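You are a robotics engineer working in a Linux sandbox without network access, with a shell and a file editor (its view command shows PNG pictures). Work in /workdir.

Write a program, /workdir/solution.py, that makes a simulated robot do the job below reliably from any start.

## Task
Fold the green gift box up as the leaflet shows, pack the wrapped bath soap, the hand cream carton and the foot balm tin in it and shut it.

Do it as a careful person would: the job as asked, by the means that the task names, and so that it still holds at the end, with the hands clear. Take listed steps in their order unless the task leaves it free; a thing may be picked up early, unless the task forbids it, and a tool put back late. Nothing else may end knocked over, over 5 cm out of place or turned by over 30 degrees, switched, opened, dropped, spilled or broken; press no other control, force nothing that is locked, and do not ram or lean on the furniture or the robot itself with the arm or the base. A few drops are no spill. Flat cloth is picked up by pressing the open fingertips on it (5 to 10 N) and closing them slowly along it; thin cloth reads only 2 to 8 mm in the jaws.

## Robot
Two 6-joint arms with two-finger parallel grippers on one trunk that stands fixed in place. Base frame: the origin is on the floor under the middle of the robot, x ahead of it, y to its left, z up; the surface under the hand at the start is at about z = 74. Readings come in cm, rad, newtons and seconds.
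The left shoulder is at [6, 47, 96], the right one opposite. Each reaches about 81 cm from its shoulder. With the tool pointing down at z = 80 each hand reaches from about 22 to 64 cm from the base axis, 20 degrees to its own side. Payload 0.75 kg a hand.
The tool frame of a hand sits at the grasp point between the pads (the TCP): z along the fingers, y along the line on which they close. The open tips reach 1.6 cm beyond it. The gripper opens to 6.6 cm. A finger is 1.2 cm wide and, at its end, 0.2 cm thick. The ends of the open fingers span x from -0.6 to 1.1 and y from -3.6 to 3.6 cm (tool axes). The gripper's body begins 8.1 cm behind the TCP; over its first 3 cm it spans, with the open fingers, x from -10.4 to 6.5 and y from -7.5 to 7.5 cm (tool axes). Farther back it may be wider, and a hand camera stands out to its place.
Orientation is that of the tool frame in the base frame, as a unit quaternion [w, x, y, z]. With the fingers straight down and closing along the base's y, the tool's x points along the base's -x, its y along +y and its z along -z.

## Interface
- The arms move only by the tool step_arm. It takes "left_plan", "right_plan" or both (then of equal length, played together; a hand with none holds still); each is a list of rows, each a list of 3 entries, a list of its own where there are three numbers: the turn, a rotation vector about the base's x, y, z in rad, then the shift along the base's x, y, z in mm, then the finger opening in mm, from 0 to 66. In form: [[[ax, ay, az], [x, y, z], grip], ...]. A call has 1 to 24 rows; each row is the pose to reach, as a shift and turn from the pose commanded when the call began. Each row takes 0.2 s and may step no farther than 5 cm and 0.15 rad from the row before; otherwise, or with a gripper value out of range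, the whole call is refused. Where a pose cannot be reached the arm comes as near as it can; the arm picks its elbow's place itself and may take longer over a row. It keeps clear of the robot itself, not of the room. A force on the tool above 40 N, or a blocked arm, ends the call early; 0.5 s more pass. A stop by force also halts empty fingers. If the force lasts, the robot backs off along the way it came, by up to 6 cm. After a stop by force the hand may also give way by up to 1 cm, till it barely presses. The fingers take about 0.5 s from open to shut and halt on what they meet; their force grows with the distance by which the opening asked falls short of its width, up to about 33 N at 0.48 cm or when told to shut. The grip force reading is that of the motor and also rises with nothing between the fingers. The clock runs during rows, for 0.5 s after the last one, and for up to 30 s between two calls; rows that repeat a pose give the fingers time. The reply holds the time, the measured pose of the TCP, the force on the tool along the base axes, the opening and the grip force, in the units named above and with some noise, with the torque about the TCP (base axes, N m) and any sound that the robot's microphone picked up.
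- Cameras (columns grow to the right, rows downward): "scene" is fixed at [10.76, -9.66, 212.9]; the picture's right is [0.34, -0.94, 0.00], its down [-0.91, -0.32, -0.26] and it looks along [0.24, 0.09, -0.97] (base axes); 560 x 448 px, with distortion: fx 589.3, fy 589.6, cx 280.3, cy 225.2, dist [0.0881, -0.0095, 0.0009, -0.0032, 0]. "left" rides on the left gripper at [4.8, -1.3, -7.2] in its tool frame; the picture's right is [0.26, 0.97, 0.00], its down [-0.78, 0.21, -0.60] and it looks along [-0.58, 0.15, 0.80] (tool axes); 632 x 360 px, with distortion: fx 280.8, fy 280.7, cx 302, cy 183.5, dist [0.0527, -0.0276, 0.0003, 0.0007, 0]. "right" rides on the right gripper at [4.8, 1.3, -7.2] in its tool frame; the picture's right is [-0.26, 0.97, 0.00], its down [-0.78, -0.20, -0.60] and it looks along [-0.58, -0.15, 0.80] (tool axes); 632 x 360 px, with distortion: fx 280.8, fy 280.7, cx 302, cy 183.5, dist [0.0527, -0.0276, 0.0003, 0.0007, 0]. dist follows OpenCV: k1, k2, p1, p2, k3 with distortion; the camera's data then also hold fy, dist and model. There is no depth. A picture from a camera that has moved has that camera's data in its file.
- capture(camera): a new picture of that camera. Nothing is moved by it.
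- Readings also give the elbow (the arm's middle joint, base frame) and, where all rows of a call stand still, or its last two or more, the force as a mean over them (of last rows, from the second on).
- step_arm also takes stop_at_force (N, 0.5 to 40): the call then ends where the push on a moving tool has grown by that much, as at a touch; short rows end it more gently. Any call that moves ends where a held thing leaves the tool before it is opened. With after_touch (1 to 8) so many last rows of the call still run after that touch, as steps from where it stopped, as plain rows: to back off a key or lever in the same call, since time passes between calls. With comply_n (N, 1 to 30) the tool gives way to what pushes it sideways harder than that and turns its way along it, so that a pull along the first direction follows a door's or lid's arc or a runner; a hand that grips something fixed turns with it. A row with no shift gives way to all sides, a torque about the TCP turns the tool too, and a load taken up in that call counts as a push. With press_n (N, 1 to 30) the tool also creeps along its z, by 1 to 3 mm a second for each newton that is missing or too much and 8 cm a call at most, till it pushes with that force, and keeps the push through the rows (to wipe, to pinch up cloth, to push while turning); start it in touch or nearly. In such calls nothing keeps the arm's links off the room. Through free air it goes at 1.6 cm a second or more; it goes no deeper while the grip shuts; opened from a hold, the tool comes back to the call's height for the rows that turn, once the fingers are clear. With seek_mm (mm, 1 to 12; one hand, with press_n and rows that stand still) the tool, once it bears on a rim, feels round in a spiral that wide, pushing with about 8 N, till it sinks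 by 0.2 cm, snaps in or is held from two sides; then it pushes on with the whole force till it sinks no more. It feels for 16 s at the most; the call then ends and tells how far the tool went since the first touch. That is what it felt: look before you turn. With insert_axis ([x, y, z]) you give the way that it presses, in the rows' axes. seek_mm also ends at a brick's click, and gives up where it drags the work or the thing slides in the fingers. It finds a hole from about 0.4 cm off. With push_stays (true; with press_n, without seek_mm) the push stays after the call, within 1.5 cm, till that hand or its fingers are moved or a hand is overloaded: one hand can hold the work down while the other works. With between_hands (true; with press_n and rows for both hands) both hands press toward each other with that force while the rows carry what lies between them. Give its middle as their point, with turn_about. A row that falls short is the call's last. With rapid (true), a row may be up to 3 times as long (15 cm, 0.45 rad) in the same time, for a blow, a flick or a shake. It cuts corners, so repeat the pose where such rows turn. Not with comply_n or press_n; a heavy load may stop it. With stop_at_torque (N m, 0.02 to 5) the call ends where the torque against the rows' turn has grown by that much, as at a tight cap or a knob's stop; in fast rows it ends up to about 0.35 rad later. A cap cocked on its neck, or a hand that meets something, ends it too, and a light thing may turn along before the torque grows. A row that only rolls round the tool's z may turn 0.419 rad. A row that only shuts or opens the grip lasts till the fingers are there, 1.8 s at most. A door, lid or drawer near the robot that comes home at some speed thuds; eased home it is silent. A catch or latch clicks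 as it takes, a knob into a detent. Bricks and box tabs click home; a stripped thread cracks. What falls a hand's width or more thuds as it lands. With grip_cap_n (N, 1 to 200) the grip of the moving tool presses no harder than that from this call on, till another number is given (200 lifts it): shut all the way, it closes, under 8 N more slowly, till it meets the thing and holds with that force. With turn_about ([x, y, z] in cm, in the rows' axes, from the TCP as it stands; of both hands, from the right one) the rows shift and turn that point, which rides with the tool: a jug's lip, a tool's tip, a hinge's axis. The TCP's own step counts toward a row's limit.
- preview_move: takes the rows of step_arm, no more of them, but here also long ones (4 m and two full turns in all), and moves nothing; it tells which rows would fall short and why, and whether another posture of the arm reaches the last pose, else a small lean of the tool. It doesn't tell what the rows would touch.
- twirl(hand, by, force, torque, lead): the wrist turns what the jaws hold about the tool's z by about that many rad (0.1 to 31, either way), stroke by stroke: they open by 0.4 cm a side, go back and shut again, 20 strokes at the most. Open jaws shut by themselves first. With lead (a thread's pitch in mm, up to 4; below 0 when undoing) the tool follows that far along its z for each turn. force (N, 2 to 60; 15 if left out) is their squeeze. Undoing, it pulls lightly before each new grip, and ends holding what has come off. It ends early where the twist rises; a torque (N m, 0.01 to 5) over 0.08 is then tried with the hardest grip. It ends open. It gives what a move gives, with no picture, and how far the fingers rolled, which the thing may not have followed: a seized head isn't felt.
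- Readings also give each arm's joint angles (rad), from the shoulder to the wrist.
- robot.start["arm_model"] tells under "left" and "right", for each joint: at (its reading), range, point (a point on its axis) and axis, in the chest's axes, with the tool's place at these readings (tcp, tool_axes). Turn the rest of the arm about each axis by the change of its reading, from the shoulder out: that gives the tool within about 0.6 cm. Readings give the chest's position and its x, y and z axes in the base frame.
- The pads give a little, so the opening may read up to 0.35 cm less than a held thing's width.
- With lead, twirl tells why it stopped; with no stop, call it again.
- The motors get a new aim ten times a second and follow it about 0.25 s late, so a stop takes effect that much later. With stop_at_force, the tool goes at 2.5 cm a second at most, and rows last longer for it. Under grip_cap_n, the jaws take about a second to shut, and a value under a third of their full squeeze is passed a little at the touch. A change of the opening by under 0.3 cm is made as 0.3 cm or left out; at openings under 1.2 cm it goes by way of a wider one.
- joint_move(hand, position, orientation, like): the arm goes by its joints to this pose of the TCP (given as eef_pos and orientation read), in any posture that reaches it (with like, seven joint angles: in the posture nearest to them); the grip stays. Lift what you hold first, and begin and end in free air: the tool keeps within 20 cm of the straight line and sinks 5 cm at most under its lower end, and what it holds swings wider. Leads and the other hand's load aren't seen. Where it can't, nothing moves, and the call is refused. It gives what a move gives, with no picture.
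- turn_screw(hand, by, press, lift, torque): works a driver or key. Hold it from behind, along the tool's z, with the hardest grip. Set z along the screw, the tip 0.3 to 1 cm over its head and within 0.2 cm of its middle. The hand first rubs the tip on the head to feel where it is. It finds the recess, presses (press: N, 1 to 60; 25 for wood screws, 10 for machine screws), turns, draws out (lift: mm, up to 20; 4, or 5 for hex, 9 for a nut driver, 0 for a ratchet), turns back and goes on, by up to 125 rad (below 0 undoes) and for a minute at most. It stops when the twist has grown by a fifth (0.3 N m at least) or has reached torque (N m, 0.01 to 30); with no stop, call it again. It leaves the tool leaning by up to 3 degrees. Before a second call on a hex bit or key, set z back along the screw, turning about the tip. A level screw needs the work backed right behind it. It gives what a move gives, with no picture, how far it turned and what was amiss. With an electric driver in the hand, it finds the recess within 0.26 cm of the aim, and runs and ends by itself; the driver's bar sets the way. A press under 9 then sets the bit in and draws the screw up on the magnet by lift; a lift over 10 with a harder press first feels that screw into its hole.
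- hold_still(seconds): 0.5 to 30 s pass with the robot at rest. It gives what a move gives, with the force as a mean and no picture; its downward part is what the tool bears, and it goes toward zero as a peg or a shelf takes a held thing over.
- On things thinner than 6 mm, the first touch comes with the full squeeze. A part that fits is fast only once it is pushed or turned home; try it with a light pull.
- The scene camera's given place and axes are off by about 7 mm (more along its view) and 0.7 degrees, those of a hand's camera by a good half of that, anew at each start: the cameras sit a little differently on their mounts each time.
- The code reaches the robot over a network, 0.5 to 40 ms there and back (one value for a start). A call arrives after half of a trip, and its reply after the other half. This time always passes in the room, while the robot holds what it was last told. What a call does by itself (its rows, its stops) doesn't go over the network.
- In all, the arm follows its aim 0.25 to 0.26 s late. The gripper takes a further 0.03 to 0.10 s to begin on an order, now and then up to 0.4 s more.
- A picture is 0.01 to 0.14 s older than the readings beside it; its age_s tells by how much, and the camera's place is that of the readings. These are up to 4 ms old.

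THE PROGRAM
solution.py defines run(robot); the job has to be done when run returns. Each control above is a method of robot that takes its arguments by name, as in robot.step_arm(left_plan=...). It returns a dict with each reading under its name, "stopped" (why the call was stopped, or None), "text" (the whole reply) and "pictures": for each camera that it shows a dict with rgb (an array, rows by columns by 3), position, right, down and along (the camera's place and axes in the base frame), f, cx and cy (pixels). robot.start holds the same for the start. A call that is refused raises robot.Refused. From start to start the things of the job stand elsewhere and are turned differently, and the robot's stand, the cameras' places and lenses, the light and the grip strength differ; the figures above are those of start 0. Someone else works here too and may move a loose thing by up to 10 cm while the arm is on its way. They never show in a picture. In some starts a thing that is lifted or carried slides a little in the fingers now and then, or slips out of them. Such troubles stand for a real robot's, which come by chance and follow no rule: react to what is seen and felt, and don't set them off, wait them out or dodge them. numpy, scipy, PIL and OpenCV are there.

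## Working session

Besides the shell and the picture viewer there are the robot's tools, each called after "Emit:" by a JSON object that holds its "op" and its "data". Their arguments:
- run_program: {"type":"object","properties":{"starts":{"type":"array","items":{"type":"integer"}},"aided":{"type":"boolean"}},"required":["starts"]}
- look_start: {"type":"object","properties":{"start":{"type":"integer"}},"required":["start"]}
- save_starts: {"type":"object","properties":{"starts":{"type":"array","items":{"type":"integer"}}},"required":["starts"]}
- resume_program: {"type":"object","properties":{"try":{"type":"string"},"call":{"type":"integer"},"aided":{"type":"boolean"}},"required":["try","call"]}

Start 0 reads:
t: 0.0
left_eef_pos: [28.69, 3.21, 104.71]
left_orientation: [-0.006, 0.004, 1.0, 0.01]
left_wrist_force: [0.5, 0.5, 0.3]
left_moment: [0.02, 0.05, 0.0]
left_finger_gap: 6.59
left_grasp_force: 0.2
left_joint angles: [1.093, 0.534, 0.0, 0.84, 0.002, 1.792, 1.086]
left_elbow: [15.4, 28.89, 118.81]
right_eef_pos: [42.59, -26.15, 101.97]
right_orientation: [-0.01, -0.001, 1.0, -0.004]
right_wrist_force: [-0.1, 0.2, 0.0]
right_moment: [0.0, 0.02, 0.04]
right_finger_gap: 6.59
right_grasp_force: 0.0
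right_joint angles: [0.517, 0.23, 0.0, 1.405, 0.002, 1.531, 0.513]
right_elbow: [17.0, -40.79, 123.9]
chest position: [0.0, -0.0, 96.01]
chest axes: [[1.0, -0.0002, 0.0], [0.0002, 1.0, 0.0], [0.0, 0.0, 1.0]]
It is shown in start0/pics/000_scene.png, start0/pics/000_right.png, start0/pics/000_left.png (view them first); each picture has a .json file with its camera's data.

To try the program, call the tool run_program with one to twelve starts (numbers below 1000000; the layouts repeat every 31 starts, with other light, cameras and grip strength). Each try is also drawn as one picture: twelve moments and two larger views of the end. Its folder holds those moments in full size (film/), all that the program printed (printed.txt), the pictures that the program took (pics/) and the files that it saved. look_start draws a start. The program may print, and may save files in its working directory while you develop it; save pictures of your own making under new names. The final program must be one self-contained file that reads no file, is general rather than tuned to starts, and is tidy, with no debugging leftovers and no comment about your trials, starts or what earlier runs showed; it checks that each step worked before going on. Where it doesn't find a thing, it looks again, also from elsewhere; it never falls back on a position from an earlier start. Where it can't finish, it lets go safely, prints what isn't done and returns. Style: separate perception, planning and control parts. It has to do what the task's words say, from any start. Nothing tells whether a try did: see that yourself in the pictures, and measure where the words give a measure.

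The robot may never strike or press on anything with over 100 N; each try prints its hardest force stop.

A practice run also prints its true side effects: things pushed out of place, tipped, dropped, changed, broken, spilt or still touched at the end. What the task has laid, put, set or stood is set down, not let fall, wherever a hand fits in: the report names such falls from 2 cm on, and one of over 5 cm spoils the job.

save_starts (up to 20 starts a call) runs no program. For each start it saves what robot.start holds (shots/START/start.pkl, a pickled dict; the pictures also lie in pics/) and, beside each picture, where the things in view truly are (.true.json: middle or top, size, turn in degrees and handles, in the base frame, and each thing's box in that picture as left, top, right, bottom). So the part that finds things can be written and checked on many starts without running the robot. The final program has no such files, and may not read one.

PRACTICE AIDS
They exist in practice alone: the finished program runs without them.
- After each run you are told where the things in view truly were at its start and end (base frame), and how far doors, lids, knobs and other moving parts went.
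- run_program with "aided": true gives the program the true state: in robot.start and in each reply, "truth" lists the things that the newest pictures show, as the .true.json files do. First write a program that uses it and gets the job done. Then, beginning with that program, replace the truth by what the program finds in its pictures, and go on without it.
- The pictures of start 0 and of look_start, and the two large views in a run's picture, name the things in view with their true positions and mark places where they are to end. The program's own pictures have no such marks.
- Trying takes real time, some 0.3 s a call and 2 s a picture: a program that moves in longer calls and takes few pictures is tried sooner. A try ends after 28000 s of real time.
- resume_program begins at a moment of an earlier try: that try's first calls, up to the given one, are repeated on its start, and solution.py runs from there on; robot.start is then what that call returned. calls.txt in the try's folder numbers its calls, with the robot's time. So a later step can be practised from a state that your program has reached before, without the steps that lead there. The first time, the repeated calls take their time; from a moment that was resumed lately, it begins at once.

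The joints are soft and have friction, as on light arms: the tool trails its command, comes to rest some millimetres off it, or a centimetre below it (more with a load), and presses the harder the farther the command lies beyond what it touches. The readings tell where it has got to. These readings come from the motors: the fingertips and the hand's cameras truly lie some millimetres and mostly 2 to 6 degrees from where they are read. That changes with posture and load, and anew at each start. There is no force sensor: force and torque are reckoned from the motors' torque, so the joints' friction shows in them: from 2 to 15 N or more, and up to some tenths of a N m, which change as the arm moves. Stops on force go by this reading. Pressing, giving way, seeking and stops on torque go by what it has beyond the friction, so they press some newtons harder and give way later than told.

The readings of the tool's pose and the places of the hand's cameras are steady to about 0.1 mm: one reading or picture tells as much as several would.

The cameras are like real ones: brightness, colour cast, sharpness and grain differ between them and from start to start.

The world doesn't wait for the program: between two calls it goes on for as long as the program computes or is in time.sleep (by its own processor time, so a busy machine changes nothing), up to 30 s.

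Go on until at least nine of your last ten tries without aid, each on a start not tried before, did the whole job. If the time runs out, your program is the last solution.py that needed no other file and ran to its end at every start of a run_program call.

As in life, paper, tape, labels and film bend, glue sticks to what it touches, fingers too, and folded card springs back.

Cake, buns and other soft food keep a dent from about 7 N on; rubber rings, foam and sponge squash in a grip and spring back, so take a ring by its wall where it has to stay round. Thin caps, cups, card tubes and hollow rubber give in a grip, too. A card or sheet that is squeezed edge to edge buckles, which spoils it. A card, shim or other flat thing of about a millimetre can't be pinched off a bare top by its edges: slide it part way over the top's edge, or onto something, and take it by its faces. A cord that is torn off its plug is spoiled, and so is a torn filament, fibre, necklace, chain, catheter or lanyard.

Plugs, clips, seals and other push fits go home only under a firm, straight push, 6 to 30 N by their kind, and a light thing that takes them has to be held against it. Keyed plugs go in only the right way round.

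```bash
cd /workdir; ls -laR . | head -50; cat start0/pics/*.json; nproc; free -g; python3 -c "import cv2, scipy, numpy; print(cv2.__version__, scipy.__version__, numpy.__version__)"; pip list 2>/dev/null
```

```text
.:
total 16
drwxr-xr-x  4 agent agent 4096 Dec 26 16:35 .
drwxr-xr-x 22 root  root  4096 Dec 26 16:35 ..
drwxr-xr-x  2 agent agent 4096 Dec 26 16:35 pics
drwxr-xr-x  3 agent agent 4096 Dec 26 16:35 start0

./pics:
total 8
drwxr-xr-x 2 agent agent 4096 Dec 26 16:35 .
drwxr-xr-x 4 agent agent 4096 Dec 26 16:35 ..

./start0:
total 12
drwxr-xr-x 3 agent agent 4096 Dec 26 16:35 .
drwxr-xr-x 4 agent agent 4096 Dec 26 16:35 ..
drwxr-xr-x 2 agent agent 4096 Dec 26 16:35 pics

./start0/pics:
total 1016
drwxr-xr-x 2 agent agent   4096 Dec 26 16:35 .
drwxr-xr-x 3 agent agent   4096 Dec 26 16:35 ..
-rw-r--r-- 1 agent agent    272 Jan  1  1970 000_left.json
-rw-r--r-- 1 agent agent 316417 Jan  1  1970 000_left.png
-rw-r--r-- 1 agent agent    275 Jan  1  1970 000_right.json
-rw-r--r-- 1 agent agent 292890 Jan  1  1970 000_right.png
-rw-r--r-- 1 agent agent    274 Jan  1  1970 000_scene.json
-rw-r--r-- 1 agent agent 404484 Jan  1  1970 000_scene.png
{"position": [23.84, 1.81, 111.89], "right": [-0.2489, 0.9683, 0.0231], "down": [0.784, 0.1873, 0.5919], "along": [0.5687, 0.1655, -0.8057], "f": 280.8, "cx": 302.0, "cy": 183.5, "fy": 280.7, "dist": [0.0527, -0.0276, 0.0003, 0.0007, 0], "model": "radial", "age_s": 0.042}{"position": [37.9, -24.81, 109.36], "right": [0.254, 0.9671, -0.0144], "down": [0.7876, -0.1982, 0.5834], "along": [0.5614, -0.1596, -0.8121], "f": 280.8, "cx": 302.0, "cy": 183.5, "fy": 280.7, "dist": [0.0527, -0.0276, 0.0003, 0.0007, 0], "model": "radial", "age_s": 0.045}{"position": [10.76, -9.66, 212.9], "right": [0.3351, -0.9422, 0.0], "down": [-0.9104,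 -0.3238, -0.2574], "along": [0.2425, 0.0863, -0.9663], "f": 589.3, "cx": 280.3, "cy": 225.2, "fy": 589.6, "dist": [0.0881, -0.0095, 0.0009, -0.0032, 0], "model": "radial", "age_s": 0.104}2
               total        used        free      shared  buff/cache   available
Mem:               3           0           3           0           0           3
Swap:              0           0           0
4.12.0 1.16.1 2.3.5
```

View /workdir/start0/pics/000_scene.png

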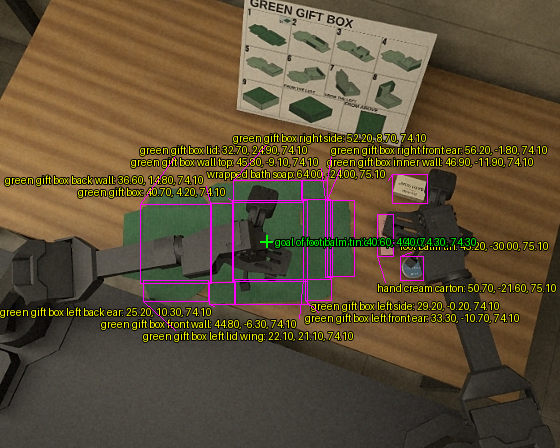

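View /workdir/start0/pics/000_right.png

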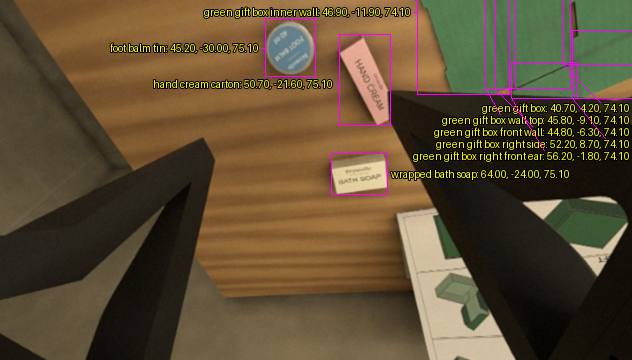

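View /workdir/start0/pics/000_left.png

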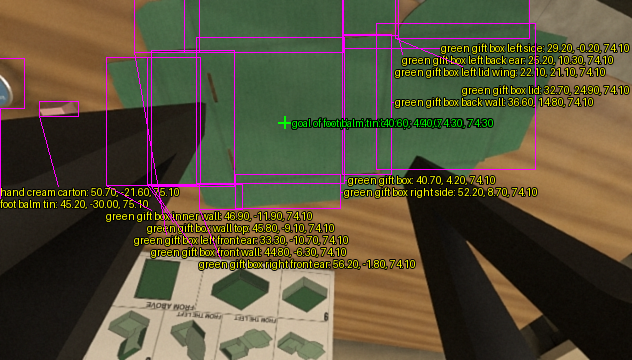

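Emit:
{"op": "save_starts", "data": {"starts": [0,1,2,3,4,5,6,7,8,9,10,11,12,13,14,15,16,17,18,19]}}

```text
shots/0: start.pkl, pics/000_scene.true.json, pics/000_right.true.json, pics/000_left.true.json
shots/1: start.pkl, pics/000_scene.true.json, pics/000_right.true.json, pics/000_left.true.json
shots/2: start.pkl, pics/000_scene.true.json, pics/000_right.true.json, pics/000_left.true.json
shots/3: start.pkl, pics/000_scene.true.json, pics/000_right.true.json, pics/000_left.true.json
shots/4: start.pkl, pics/000_scene.true.json, pics/000_right.true.json, pics/000_left.true.json
shots/5: start.pkl, pics/000_scene.true.json, pics/000_right.true.json, pics/000_left.true.json
shots/6: start.pkl, pics/000_scene.true.json, pics/000_right.true.json, pics/000_left.true.json
shots/7: start.pkl, pics/000_scene.true.json, pics/000_right.true.json, pics/000_left.true.json
shots/8: start.pkl, pics/000_scene.true.json, pics/000_right.true.json, pics/000_left.true.json
shots/9: start.pkl, pics/000_scene.true.json, pics/000_right.true.json, pics/000_left.true.json
shots/10: start.pkl, pics/000_scene.true.json, pics/000_right.true.json, pics/000_left.true.json
shots/11: start.pkl, pics/000_scene.true.json, pics/000_right.true.json, pics/000_left.true.json
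shots/12: start.pkl, pics/000_scene.true.json, pics/000_right.true.json, pics/000_left.true.json
shots/13: start.pkl, pics/000_scene.true.json, pics/000_right.true.json, pics/000_left.true.json
shots/14: start.pkl, pics/000_scene.true.json, pics/000_right.true.json, pics/000_left.true.json
shots/15: start.pkl, pics/000_scene.true.json, pics/000_right.true.json, pics/000_left.true.json
shots/16: start.pkl, pics/000_scene.true.json, pics/000_right.true.json, pics/000_left.true.json
shots/17: start.pkl, pics/000_scene.true.json, pics/000_right.true.json, pics/000_left.true.json
shots/18: start.pkl, pics/000_scene.true.json, pics/000_right.true.json, pics/000_left.true.json
shots/19: start.pkl, pics/000_scene.true.json, pics/000_right.true.json, pics/000_left.true.json
```

Emit:
{"op": "look_start", "data": {"start": 1}}

```text
t: 0.0
left_eef_pos: [40.41, 20.52, 98.88]
left_orientation: [-0.008, 0.002, 1.0, 0.006]
left_wrist_force: [0.1, 0.0, -0.8]
left_moment: [0.0, 0.01, -0.01]
left_finger_gap: 6.61
left_grasp_force: 0.0
left_joint angles: [0.656, 0.284, 0.0, 1.429, 0.0, 1.449, 0.653]
left_elbow: [17.18, 38.39, 123.11]
right_eef_pos: [35.69, -67.96, 105.1]
right_orientation: [-0.01, 0.001, 1.0, 0.007]
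right_wrist_force: [-0.6, 0.9, -0.5]
right_moment: [-0.01, -0.01, 0.05]
right_finger_gap: 6.61
right_grasp_force: 0.0
right_joint angles: [-0.614, 0.031, 0.0, 1.566, -0.002, 1.573, -0.613]
right_elbow: [11.61, -51.01, 125.8]
chest position: [0.01, 0.01, 96.01]
chest axes: [[1.0, 0.0, 0.0], [0.0, 1.0, 0.0], [0.0, 0.0, 1.0]]
pictures: runs/002_start1/pics/000_scene.png, runs/002_start1/pics/000_right.png, runs/002_start1/pics/000_left.png
```

```bash
cd /workdir; ls shots/0 shots/0/pics; python3 -c "
import json,pickle
print(json.dumps(json.load(open('shots/0/pics/000_scene.true.json')),indent=0).replace('\n',' '))
s=pickle.load(open('shots/0/start.pkl','rb'))
for k,v in s.items():
    if k!='pictures': print(k,':',v)
for k,v in s['pictures'].items():
    print(k,{a:b for a,b in v.items() if a!='rgb'})
"
```

```text
shots/0:
pics
start.pkl

shots/0/pics:
000_left.json
000_left.png
000_left.true.json
000_right.json
000_right.png
000_right.true.json
000_scene.json
000_scene.png
000_scene.true.json
{ "time_s": 0.0, "things": [ { "name": "green gift box", "centre": [ 40.7, 4.2, 74.1 ], "size": [ 19.3, 17.3, 0.3 ], "yaw": 21.0, "tilt": 0, "foot_top_z": [ 74.0, 74.3 ], "box": [ 232, 200, 307, 281 ] }, { "name": "wrapped bath soap", "centre": [ 64.0, -24.0, 75.1 ], "size": [ 7.5, 4.8, 2.2 ], "yaw": 92.0, "tilt": 0, "foot_top_z": [ 74.0, 76.2 ], "box": [ 392, 174, 427, 203 ] }, { "name": "green gift box inside", "top": [ 40.6, 4.4, 74.3 ], "size": [ 16.6, 13.6 ], "yaw": 21.0 }, { "name": "hand cream carton", "centre": [ 50.7, -21.6, 75.1 ], "size": [ 10.0, 2.8, 2.2 ], "yaw": 21.0, "tilt": 0, "foot_top_z": [ 74.0, 76.2 ], "box": [ 377, 214, 393, 256 ] }, { "name": "foot balm tin", "centre": [ 45.2, -30.0, 75.1 ], "size": [ 5.4, 5.4, 2.2 ], "yaw": -66.0, "tilt": 0, "foot_top_z": [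 74.0, 76.2 ], "box": [ 400, 256, 423, 280 ] }, { "name": "green gift box left side", "centre": [ 29.2, -0.2, 74.1 ], "moves": "turns", "axis": [ -0.36, 0.93, 0.0 ], "pivot": [ 31.7, 0.7, 74.1 ], "now": 0.0, "shut_open": [ 90.0, 0.0 ], "box": [ 234, 279, 307, 304 ] }, { "name": "green gift box left back ear", "centre": [ 25.2, 10.3, 74.1 ], "handles": [ [ 25.3, 12.8, 74.1 ] ], "moves": "turns", "axis": [ 0.93, 0.36, 0.0 ], "pivot": [ 26.1, 7.5, 74.1 ], "now": 0.0, "shut_open": [ 90.0, 0.0 ], "box": [ 209, 282, 235, 304 ] }, { "name": "green gift box inner wall", "centre": [ 46.9, -11.9, 74.1 ], "handles": [ [ 47.6, -13.6, 74.1 ] ], "moves": "turns", "axis": [ -0.93, -0.36, 0.0 ], "pivot": [ 46.0, -9.4, 74.1 ], "now": -0.0, "shut_open": [ 90.0, 0.0 ], "box": [ 327, 200, 354, 276 ] }, { "name": "green gift box wall top", "centre": [ 45.8, -9.1, 74.1 ], "moves": "turns", "axis": [ -0.93, -0.36, 0.0 ], "pivot": [ 45.7, -8.8, 74.1 ], "now": -0.0, "shut_open": [ 90.0, 0.0 ], "box": [ 325, 200, 332, 277 ] }, { "name": "green gift box left front ear", "centre": [ 33.3, -10.7, 74.1 ], "handles": [ [ 35.1, -12.4, 74.1 ] ], "moves": "turns", "axis": [ -0.93, -0.36, 0.0 ], "pivot": [ 32.1, -8.0, 74.1 ], "now": -0.0, "shut_open": [ 90.0, 0.0 ], "box": [ 305, 279, 331, 300 ] }, { "name": "green gift box back wall", "centre": [ 36.6, 14.8, 74.1 ], "moves": "turns", "axis": [ 0.93, 0.36, 0.0 ], "pivot": [ 37.6, 12.3, 74.1 ], "now": -0.0, "shut_open": [ 90.0, 0.0 ], "box": [ 210, 203, 233, 282 ] }, { "name": "green gift box front wall", "centre": [ 44.8, -6.3, 74.1 ], "moves": "turns", "axis": [ -0.93, -0.36, 0.0 ], "pivot": [ 43.8, -3.9, 74.1 ], "now": -0.0, "shut_open": [ 90.0, 0.0 ], "box": [ 303, 199, 330, 279 ] }, { "name": "green gift box left lid wing", "centre": [ 22.1, 21.1, 74.1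 ], "handles": [ [ 20.1, 21.7, 74.1 ] ], "moves": "turns", "axis": [ -0.36, 0.93, 0.0 ], "pivot": [ 24.1, 21.6, 74.1 ], "now": 0.0, "shut_open": [ 90.0, 0.0 ], "box": [ 143, 280, 208, 301 ] }, { "name": "green gift box lid", "centre": [ 32.7, 24.9, 74.1 ], "moves": "turns", "axis": [ 0.93, 0.36, 0.0 ], "pivot": [ 35.7, 17.2, 74.1 ], "now": -0.0, "shut_open": [ 90.0, 0.0 ], "box": [ 140, 204, 211, 283 ] }, { "name": "green gift box right side", "centre": [ 52.2, 8.7, 74.1 ], "moves": "turns", "axis": [ 0.36, -0.93, 0.0 ], "pivot": [ 49.7, 7.7, 74.1 ], "now": 0.0, "shut_open": [ 90.0, 0.0 ], "box": [ 233, 180, 302, 202 ] }, { "name": "green gift box right front ear", "centre": [ 56.2, -1.8, 74.1 ], "handles": [ [ 56.6, -4.1, 74.1 ] ], "moves": "turns", "axis": [ -0.93, -0.36, 0.0 ], "pivot": [ 55.2, 0.9, 74.1 ], "now": -0.0, "shut_open": [ 90.0, 0.0 ], "box": [ 301, 180, 327, 199 ] } ] }
stopped : None
text : t: 0.0
left_eef_pos: [28.69, 3.21, 104.71]
left_orientation: [-0.006, 0.004, 1.0, 0.01]
left_wrist_force: [0.5, 0.5, 0.3]
left_moment: [0.02, 0.05, 0.0]
left_finger_gap: 6.59
left_grasp_force: 0.2
left_joint angles: [1.093, 0.534, 0.0, 0.84, 0.002, 1.792, 1.086]
left_elbow: [15.4, 28.89, 118.81]
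right_eef_pos: [42.59, -26.15, 101.97]
right_orientation: [-0.01, -0.001, 1.0, -0.004]
right_wrist_force: [-0.1, 0.2, 0.0]
right_moment: [0.0, 0.02, 0.04]
right_finger_gap: 6.59
right_grasp_force: 0.0
right_joint angles: [0.517, 0.23, 0.0, 1.405, 0.002, 1.531, 0.513]
right_elbow: [17.0, -40.79, 123.9]
chest position: [0.0, -0.0, 96.01]
chest axes: [[1.0, -0.0002, 0.0], [0.0002, 1.0, 0.0], [0.0, 0.0, 1.0]]
t : 0.0
left_eef_pos : [28.69, 3.21, 104.71]
left_orientation : [-0.006, 0.004, 1.0, 0.01]
left_wrist_force : [0.5, 0.5, 0.3]
left_moment : [0.02, 0.05, 0.0]
left_finger_gap : 6.59
left_grasp_force : 0.2
left_joint angles : [1.093, 0.534, 0.0, 0.84, 0.002, 1.792, 1.086]
left_elbow : [15.4, 28.89, 118.81]
right_eef_pos : [42.59, -26.15, 101.97]
right_orientation : [-0.01, -0.001, 1.0, -0.004]
right_wrist_force : [-0.1, 0.2, 0.0]
right_moment : [0.0, 0.02, 0.04]
right_finger_gap : 6.59
right_grasp_force : 0.0
right_joint angles : [0.517, 0.23, 0.0, 1.405, 0.002, 1.531, 0.513]
right_elbow : [17.0, -40.79, 123.9]
chest position : [0.0, -0.0, 96.01]
chest axes : [[1.0, -0.0002, 0.0], [0.0002, 1.0, 0.0], [0.0, 0.0, 1.0]]
arm_model : {'left': {'at': [1.09205, 0.53337, 0.0, 0.84003, 0.0014, 1.79315, 1.08525], 'range': [[-3.05433, 3.05433], [-1.81514, 1.22173], [0.0, 0.0], [0.03491, 3.10669], [-3.05433, 3.05433], [-1.8326, 2.19911], [-3.05433, 3.05433]], 'point': [[6.0, 47.0, -4.81], [6.0, 47.0, 0.0], [6.0, 47.0, 0.0], [15.39, 28.91, 22.81], [24.42, 11.51, 26.73], [28.94, 2.8, 28.69], [28.81, 3.03, 18.22]], 'axis': [[0.0, 0.0, -1.0], [0.8876, 0.4606, 0.0], [0.0, 0.0, 0.0], [0.8876, 0.4606, 0.0], [-0.4517, 0.8703, -0.1962], [0.8877, 0.4604, -0.0014], [0.0127, -0.0213, 0.9997]], 'slides': [False, False, False, False, False, False, False], 'tcp': [28.69, 3.23, 8.72], 'tool_axes': [[-0.9999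, 0.0062, 0.012], [0.0064, 0.9998, 0.0212], [-0.0119, 0.0213, -0.9997]]}, 'right': {'at': [0.51679, 0.22969, 0.0, 1.40464, 0.00209, 1.52996, 0.51313], 'range': [[-3.05433, 3.05433], [-1.81514, 1.22173], [0.0, 0.0], [0.03491, 3.10669], [-3.05433, 3.05433], [-1.8326, 2.19911], [-3.05433, 3.05433]], 'point': [[6.0, -47.0, -4.8], [6.0, -47.0, 0.0], [6.0, -47.0, 0.0], [16.98, -40.76, 27.86], [34.33, -30.9, 26.59], [43.01, -25.97, 25.95], [42.79, -26.06, 15.48]], 'axis': [[0.0, 0.0, 1.0], [-0.4941, 0.8694, 0.0], [0.0, 0.0, 0.0], [-0.4941, 0.8694, 0.0], [0.8677, 0.4931, -0.0634], [-0.494, 0.8695, 0.0022], [-0.0208, -0.0093, -0.9997]], 'slides': [False, False, False, False, False, False, False], 'tcp': [42.6, -26.15, 5.98], 'tool_axes': [[-0.9998, -0.0027, 0.02], [-0.0029, 1.0, -0.0092], [-0.02, -0.0093, -0.9998]]}}
scene {'position': array([ 10.76,  -9.66, 212.9 ]), 'right': array([ 0.3351, -0.9422,  0.    ]), 'down': array([-0.9104, -0.3238, -0.2574]), 'along': array([ 0.2425,  0.0863, -0.9663]), 'f': 589.3, 'cx': 280.3, 'cy': 225.2, 'fy': 589.6, 'dist': array([ 0.0881, -0.0095,  0.0009, -0.0032,  0.    ]), 'model': 'radial', 'age_s': 0.104}
right {'position': array([ 37.9 , -24.81, 109.36]), 'right': array([ 0.254 ,  0.9671, -0.0144]), 'down': array([ 0.7876, -0.1982,  0.5834]), 'along': array([ 0.5614, -0.1596, -0.8121]), 'f': 280.8, 'cx': 302.0, 'cy': 183.5, 'fy': 280.7, 'dist': array([ 0.0527, -0.0276,  0.0003,  0.0007,  0.    ]), 'model': 'radial', 'age_s': 0.045}
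left {'position': array([ 23.84,   1.81, 111.89]), 'right': array([-0.2489,  0.9683,  0.0231]), 'down': array([0.784 , 0.1873, 0.5919]), 'along': array([ 0.5687,  0.1655, -0.8057]), 'f': 280.8, 'cx': 302.0, 'cy': 183.5, 'fy': 280.7, 'dist': array([ 0.0527, -0.0276,  0.0003,  0.0007,  0.    ]), 'model': 'radial', 'age_s': 0.042}
```

Emit:
{"op": "save_starts", "data": {"starts": [20,21,22,23,24,25,26,27,28,29,30]}}

```text
shots/20: start.pkl, pics/000_scene.true.json, pics/000_right.true.json, pics/000_left.true.json
shots/21: start.pkl, pics/000_scene.true.json, pics/000_right.true.json, pics/000_left.true.json
shots/22: start.pkl, pics/000_scene.true.json, pics/000_right.true.json, pics/000_left.true.json
shots/23: start.pkl, pics/000_scene.true.json, pics/000_right.true.json, pics/000_left.true.json
shots/24: start.pkl, pics/000_scene.true.json, pics/000_right.true.json, pics/000_left.true.json
shots/25: start.pkl, pics/000_scene.true.json, pics/000_right.true.json, pics/000_left.true.json
shots/26: start.pkl, pics/000_scene.true.json, pics/000_right.true.json, pics/000_left.true.json
shots/27: start.pkl, pics/000_scene.true.json, pics/000_right.true.json, pics/000_left.true.json
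shots/28: start.pkl, pics/000_scene.true.json, pics/000_right.true.json, pics/000_left.true.json
shots/29: start.pkl, pics/000_scene.true.json, pics/000_right.true.json, pics/000_left.true.json
shots/30: start.pkl, pics/000_scene.true.json, pics/000_right.true.json, pics/000_left.true.json
```

```bash
cd /workdir; mkdir -p tmp; cat > tmp/a.py <<'E'
import json,pickle,numpy as np,cv2
ims=[]
for i in range(31):
    s=pickle.load(open(f'shots/{i}/start.pkl','rb'))
    T={}
    for c in ['scene','left','right']:
        for t in json.load(open(f'shots/{i}/pics/000_{c}.true.json'))['things']: T[t['name']]=t
    def f(n):
        t=T.get(n)
        return None if t is None else (t['centre'],t['size'],t['yaw'])
    print(i,f('green gift box'),T.get('green gift box inside',{}).get('size'),f('wrapped bath soap'),f('hand cream carton'),f('foot balm tin'),[k for k in T if not k.startswith('green') and k not in('wrapped bath soap','hand cream carton','foot balm tin')])
    im=s['pictures']['scene']['rgb'][:,:,::-1].copy()
    cv2.putText(im,str(i),(5,25),0,0.9,(0,255,255),2)
    ims.append(im)
ims+= [np.zeros_like(ims[0])]*5
for k in range(3):
    m=np.vstack([np.hstack(ims[k*12+r*4:k*12+r*4+4]) for r in range(3)])
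    cv2.imwrite(f'tmp/scenes{k}.png',m)
E
python3 tmp/a.py
```

```text
0 ([40.7, 4.2, 74.1], [19.3, 17.3, 0.3], 21.0) [16.6, 13.6] ([64.0, -24.0, 75.1], [7.5, 4.8, 2.2], 92.0) ([50.7, -21.6, 75.1], [10.0, 2.8, 2.2], 21.0) ([45.2, -30.0, 75.1], [5.4, 5.4, 2.2], -66.0) []
1 ([38.9, 23.2, 74.1], [19.3, 17.3, 0.3], 32.0) [16.6, 13.6] ([62.7, -11.3, 75.1], [7.5, 4.8, 2.2], 172.0) ([31.5, -20.0, 75.1], [10.0, 2.8, 2.2], 122.0) ([52.0, -3.4, 75.1], [5.4, 5.4, 2.2], 112.0) []
2 ([47.3, 13.9, 74.1], [19.3, 17.3, 0.3], -14.0) [16.6, 13.6] ([66.0, -12.6, 75.1], [7.5, 4.8, 2.2], -178.0) ([42.0, -30.0, 75.1], [10.0, 2.8, 2.2], -179.0) ([48.8, -15.0, 75.1], [5.4, 5.4, 2.2], -153.0) []
3 ([50.2, 25.0, 74.1], [19.3, 17.3, 0.3], 18.0) [16.6, 13.6] ([47.2, -24.5, 75.1], [7.5, 4.8, 2.2], -108.0) ([37.0, -9.6, 75.1], [10.0, 2.8, 2.2], -70.0) ([55.0, -13.0, 75.1], [5.4, 5.4, 2.2], 26.0) []
4 ([42.7, 12.9, 74.1], [19.3, 17.3, 0.3], 13.0) [16.6, 13.6] ([57.4, -27.0, 75.1], [7.5, 4.8, 2.2], 100.0) ([37.3, -25.2, 75.1], [10.0, 2.8, 2.2], -78.0) ([57.9, -15.3, 75.1], [5.4, 5.4, 2.2], 105.0) []
5 ([38.0, 3.6, 74.1], [19.3, 17.3, 0.3], 27.0) [16.6, 13.6] ([50.9, -31.3, 75.1], [7.5, 4.8, 2.2], -172.0) ([37.6, -39.4, 75.1], [10.0, 2.8, 2.2], 121.0) ([40.6, -24.5, 75.1], [5.4, 5.4, 2.2], 101.0) []
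6 ([40.2, 26.2, 74.1], [19.3, 17.3, 0.3], 16.0) [16.6, 13.6] ([45.4, -5.7, 75.1], [7.5, 4.8, 2.2], 22.0) ([28.1, -1.1, 75.1], [10.0, 2.8, 2.2], 148.0) ([34.6, -12.2, 75.1], [5.4, 5.4, 2.2], 27.0) ['leaflet']
7 ([27.5, 19.8, 74.1], [19.3, 17.3, 0.3], 26.0) [16.6, 13.6] ([26.1, -13.7, 75.1], [7.5, 4.8, 2.2], 9.0) ([33.0, -6.3, 75.1], [10.0, 2.8, 2.2], -1.0) ([45.3, -5.0, 75.1], [5.4, 5.4, 2.2], -60.0) ['leaflet']
8 ([31.1, 22.9, 74.1], [19.3, 17.3, 0.3], 2.0) [16.6, 13.6] ([57.0, -13.3, 75.1], [7.5, 4.8, 2.2], 51.0) ([27.3, -12.6, 75.1], [10.0, 2.8, 2.2], 58.0) ([37.2, 0.1, 75.1], [5.4, 5.4, 2.2], -174.0) ['leaflet']
9 ([42.3, 9.1, 74.1], [19.3, 17.3, 0.3], -9.0) [16.6, 13.6] ([57.8, -26.6, 75.1], [7.5, 4.8, 2.2], -98.0) ([44.4, -17.0, 75.1], [10.0, 2.8, 2.2], 7.0) ([37.0, -38.7, 75.1], [5.4, 5.4, 2.2], -144.0) []
10 ([48.7, -2.7, 74.1], [19.3, 17.3, 0.3], 17.0) [16.6, 13.6] ([24.2, -23.0, 75.1], [7.5, 4.8, 2.2], -16.0) ([23.7, -12.9, 75.1], [10.0, 2.8, 2.2], -51.0) ([36.2, -25.9, 75.1], [5.4, 5.4, 2.2], -175.0) []
11 ([44.0, 5.3, 74.1], [19.3, 17.3, 0.3], -17.0) [16.6, 13.6] ([31.0, -33.9, 75.1], [7.5, 4.8, 2.2], -1.0) ([45.4, -21.4, 75.1], [10.0, 2.8, 2.2], -162.0) ([42.1, -38.8, 75.1], [5.4, 5.4, 2.2], -55.0) []
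12 ([43.4, 11.3, 74.1], [19.3, 17.3, 0.3], 27.0) [16.6, 13.6] ([48.5, -22.2, 75.1], [7.5, 4.8, 2.2], 102.0) ([33.1, -23.8, 75.1], [10.0, 2.8, 2.2], -127.0) ([39.7, -37.0, 75.1], [5.4, 5.4, 2.2], 114.0) []
13 ([43.3, 13.4, 74.1], [19.3, 17.3, 0.3], 31.0) [16.6, 13.6] ([64.1, -19.5, 75.1], [7.5, 4.8, 2.2], 84.0) ([46.1, -29.9, 75.1], [10.0, 2.8, 2.2], -151.0) ([61.6, -8.4, 75.1], [5.4, 5.4, 2.2], 7.0) []
14 ([34.3, 4.1, 74.1], [19.3, 17.3, 0.3], -22.0) [16.6, 13.6] ([55.7, -23.9, 75.1], [7.5, 4.8, 2.2], 14.0) ([28.6, -36.2, 75.1], [10.0, 2.8, 2.2], -99.0) ([24.2, -26.7, 75.1], [5.4, 5.4, 2.2], 179.0) []
15 ([28.3, 12.0, 74.1], [19.3, 17.3, 0.3], 22.0) [16.6, 13.6] ([25.7, -20.5, 75.1], [7.5, 4.8, 2.2], 105.0) ([33.7, -14.7, 75.1], [10.0, 2.8, 2.2], 97.0) ([29.5, -33.4, 75.1], [5.4, 5.4, 2.2], -138.0) []
16 ([32.6, 18.7, 74.1], [19.3, 17.3, 0.3], -18.0) [16.6, 13.6] ([37.0, -9.0, 75.1], [7.5, 4.8, 2.2], 169.0) None ([38.5, -23.0, 75.1], [5.4, 5.4, 2.2], -1.0) []
17 ([48.1, 4.8, 74.1], [19.3, 17.3, 0.3], -13.0) [16.6, 13.6] ([51.7, -24.2, 75.1], [7.5, 4.8, 2.2], 167.0) ([39.4, -24.6, 75.1], [10.0, 2.8, 2.2], 16.0) ([56.0, -36.5, 75.1], [5.4, 5.4, 2.2], 115.0) []
18 ([45.6, 15.0, 74.1], [19.3, 17.3, 0.3], 7.0) [16.6, 13.6] ([45.8, -11.0, 75.1], [7.5, 4.8, 2.2], -78.0) ([46.5, -26.1, 75.1], [10.0, 2.8, 2.2], 90.0) ([39.5, -23.8, 75.1], [5.4, 5.4, 2.2], 104.0) []
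19 ([48.1, 10.4, 74.1], [19.3, 17.3, 0.3], -2.0) [16.6, 13.6] ([58.4, -23.0, 75.1], [7.5, 4.8, 2.2], 72.0) ([45.9, -22.4, 75.1], [10.0, 2.8, 2.2], 118.0) ([69.4, -21.6, 75.1], [5.4, 5.4, 2.2], 115.0) []
20 ([46.3, 14.1, 74.1], [19.3, 17.3, 0.3], -8.0) [16.6, 13.6] ([63.6, -14.8, 75.1], [7.5, 4.8, 2.2], -74.0) ([49.0, -29.8, 75.1], [10.0, 2.8, 2.2], -16.0) ([28.9, -11.9, 75.1], [5.4, 5.4, 2.2], 117.0) []
21 ([34.2, 19.2, 74.1], [19.3, 17.3, 0.3], -37.0) [16.6, 13.6] ([45.6, -12.5, 75.1], [7.5, 4.8, 2.2], 84.0) ([30.6, -18.2, 75.1], [10.0, 2.8, 2.2], -25.0) ([22.7, -7.4, 75.1], [5.4, 5.4, 2.2], -27.0) []
22 ([35.9, 11.6, 74.1], [19.3, 17.3, 0.3], -7.0) [16.6, 13.6] ([56.9, -2.6, 75.1], [7.5, 4.8, 2.2], 55.0) ([31.1, -14.1, 75.1], [10.0, 2.8, 2.2], -154.0) ([44.8, -19.7, 75.1], [5.4, 5.4, 2.2], -39.0) []
23 ([43.6, 14.6, 74.1], [19.3, 17.3, 0.3], 22.0) [16.6, 13.6] ([51.4, -10.8, 75.1], [7.5, 4.8, 2.2], -85.0) ([35.1, -20.7, 75.1], [10.0, 2.8, 2.2], 45.0) ([37.2, -10.4, 75.1], [5.4, 5.4, 2.2], -15.0) []
24 ([28.2, 14.6, 74.1], [19.3, 17.3, 0.3], 21.0) [16.6, 13.6] ([23.6, -19.4, 75.1], [7.5, 4.8, 2.2], 116.0) ([46.5, -8.8, 75.1], [10.0, 2.8, 2.2], -148.0) ([39.4, -22.5, 75.1], [5.4, 5.4, 2.2], 111.0) []
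25 ([34.4, 21.1, 74.1], [19.3, 17.3, 0.3], 48.0) [16.6, 13.6] ([43.8, -4.2, 75.1], [7.5, 4.8, 2.2], -27.0) ([55.9, -20.6, 75.1], [10.0, 2.8, 2.2], 92.0) ([53.4, 2.3, 75.1], [5.4, 5.4, 2.2], -116.0) ['leaflet']
26 ([43.5, 16.5, 74.1], [19.3, 17.3, 0.3], 0.0) [16.6, 13.6] ([48.9, -17.0, 75.1], [7.5, 4.8, 2.2], -152.0) ([35.0, -32.4, 75.1], [10.0, 2.8, 2.2], 73.0) ([38.2, -21.6, 75.1], [5.4, 5.4, 2.2], 2.0) []
27 ([43.5, 11.9, 74.1], [19.3, 17.3, 0.3], 1.0) [16.6, 13.6] ([28.4, -21.1, 75.1], [7.5, 4.8, 2.2], 165.0) ([37.5, -13.7, 75.1], [10.0, 2.8, 2.2], -174.0) ([55.2, -21.1, 75.1], [5.4, 5.4, 2.2], -67.0) []
28 ([36.4, 15.5, 74.1], [19.3, 17.3, 0.3], 23.0) [16.6, 13.6] ([55.0, -27.7, 75.1], [7.5, 4.8, 2.2], -53.0) ([52.8, -8.7, 75.1], [10.0, 2.8, 2.2], 75.0) ([37.9, -24.1, 75.1], [5.4, 5.4, 2.2], 46.0) []
29 ([46.4, 20.2, 74.1], [19.3, 17.3, 0.3], 4.0) [16.6, 13.6] ([44.7, -11.9, 75.1], [7.5, 4.8, 2.2], -54.0) ([51.7, -28.1, 75.1], [10.0, 2.8, 2.2], -94.0) ([35.1, -10.4, 75.1], [5.4, 5.4, 2.2], 122.0) []
30 ([43.6, 22.2, 74.1], [19.3, 17.3, 0.3], 11.0) [16.6, 13.6] ([54.3, -8.6, 75.1], [7.5, 4.8, 2.2], -16.0) ([28.0, -3.1, 75.1], [10.0, 2.8, 2.2], 39.0) ([39.9, -8.0, 75.1], [5.4, 5.4, 2.2], 4.0) []
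```

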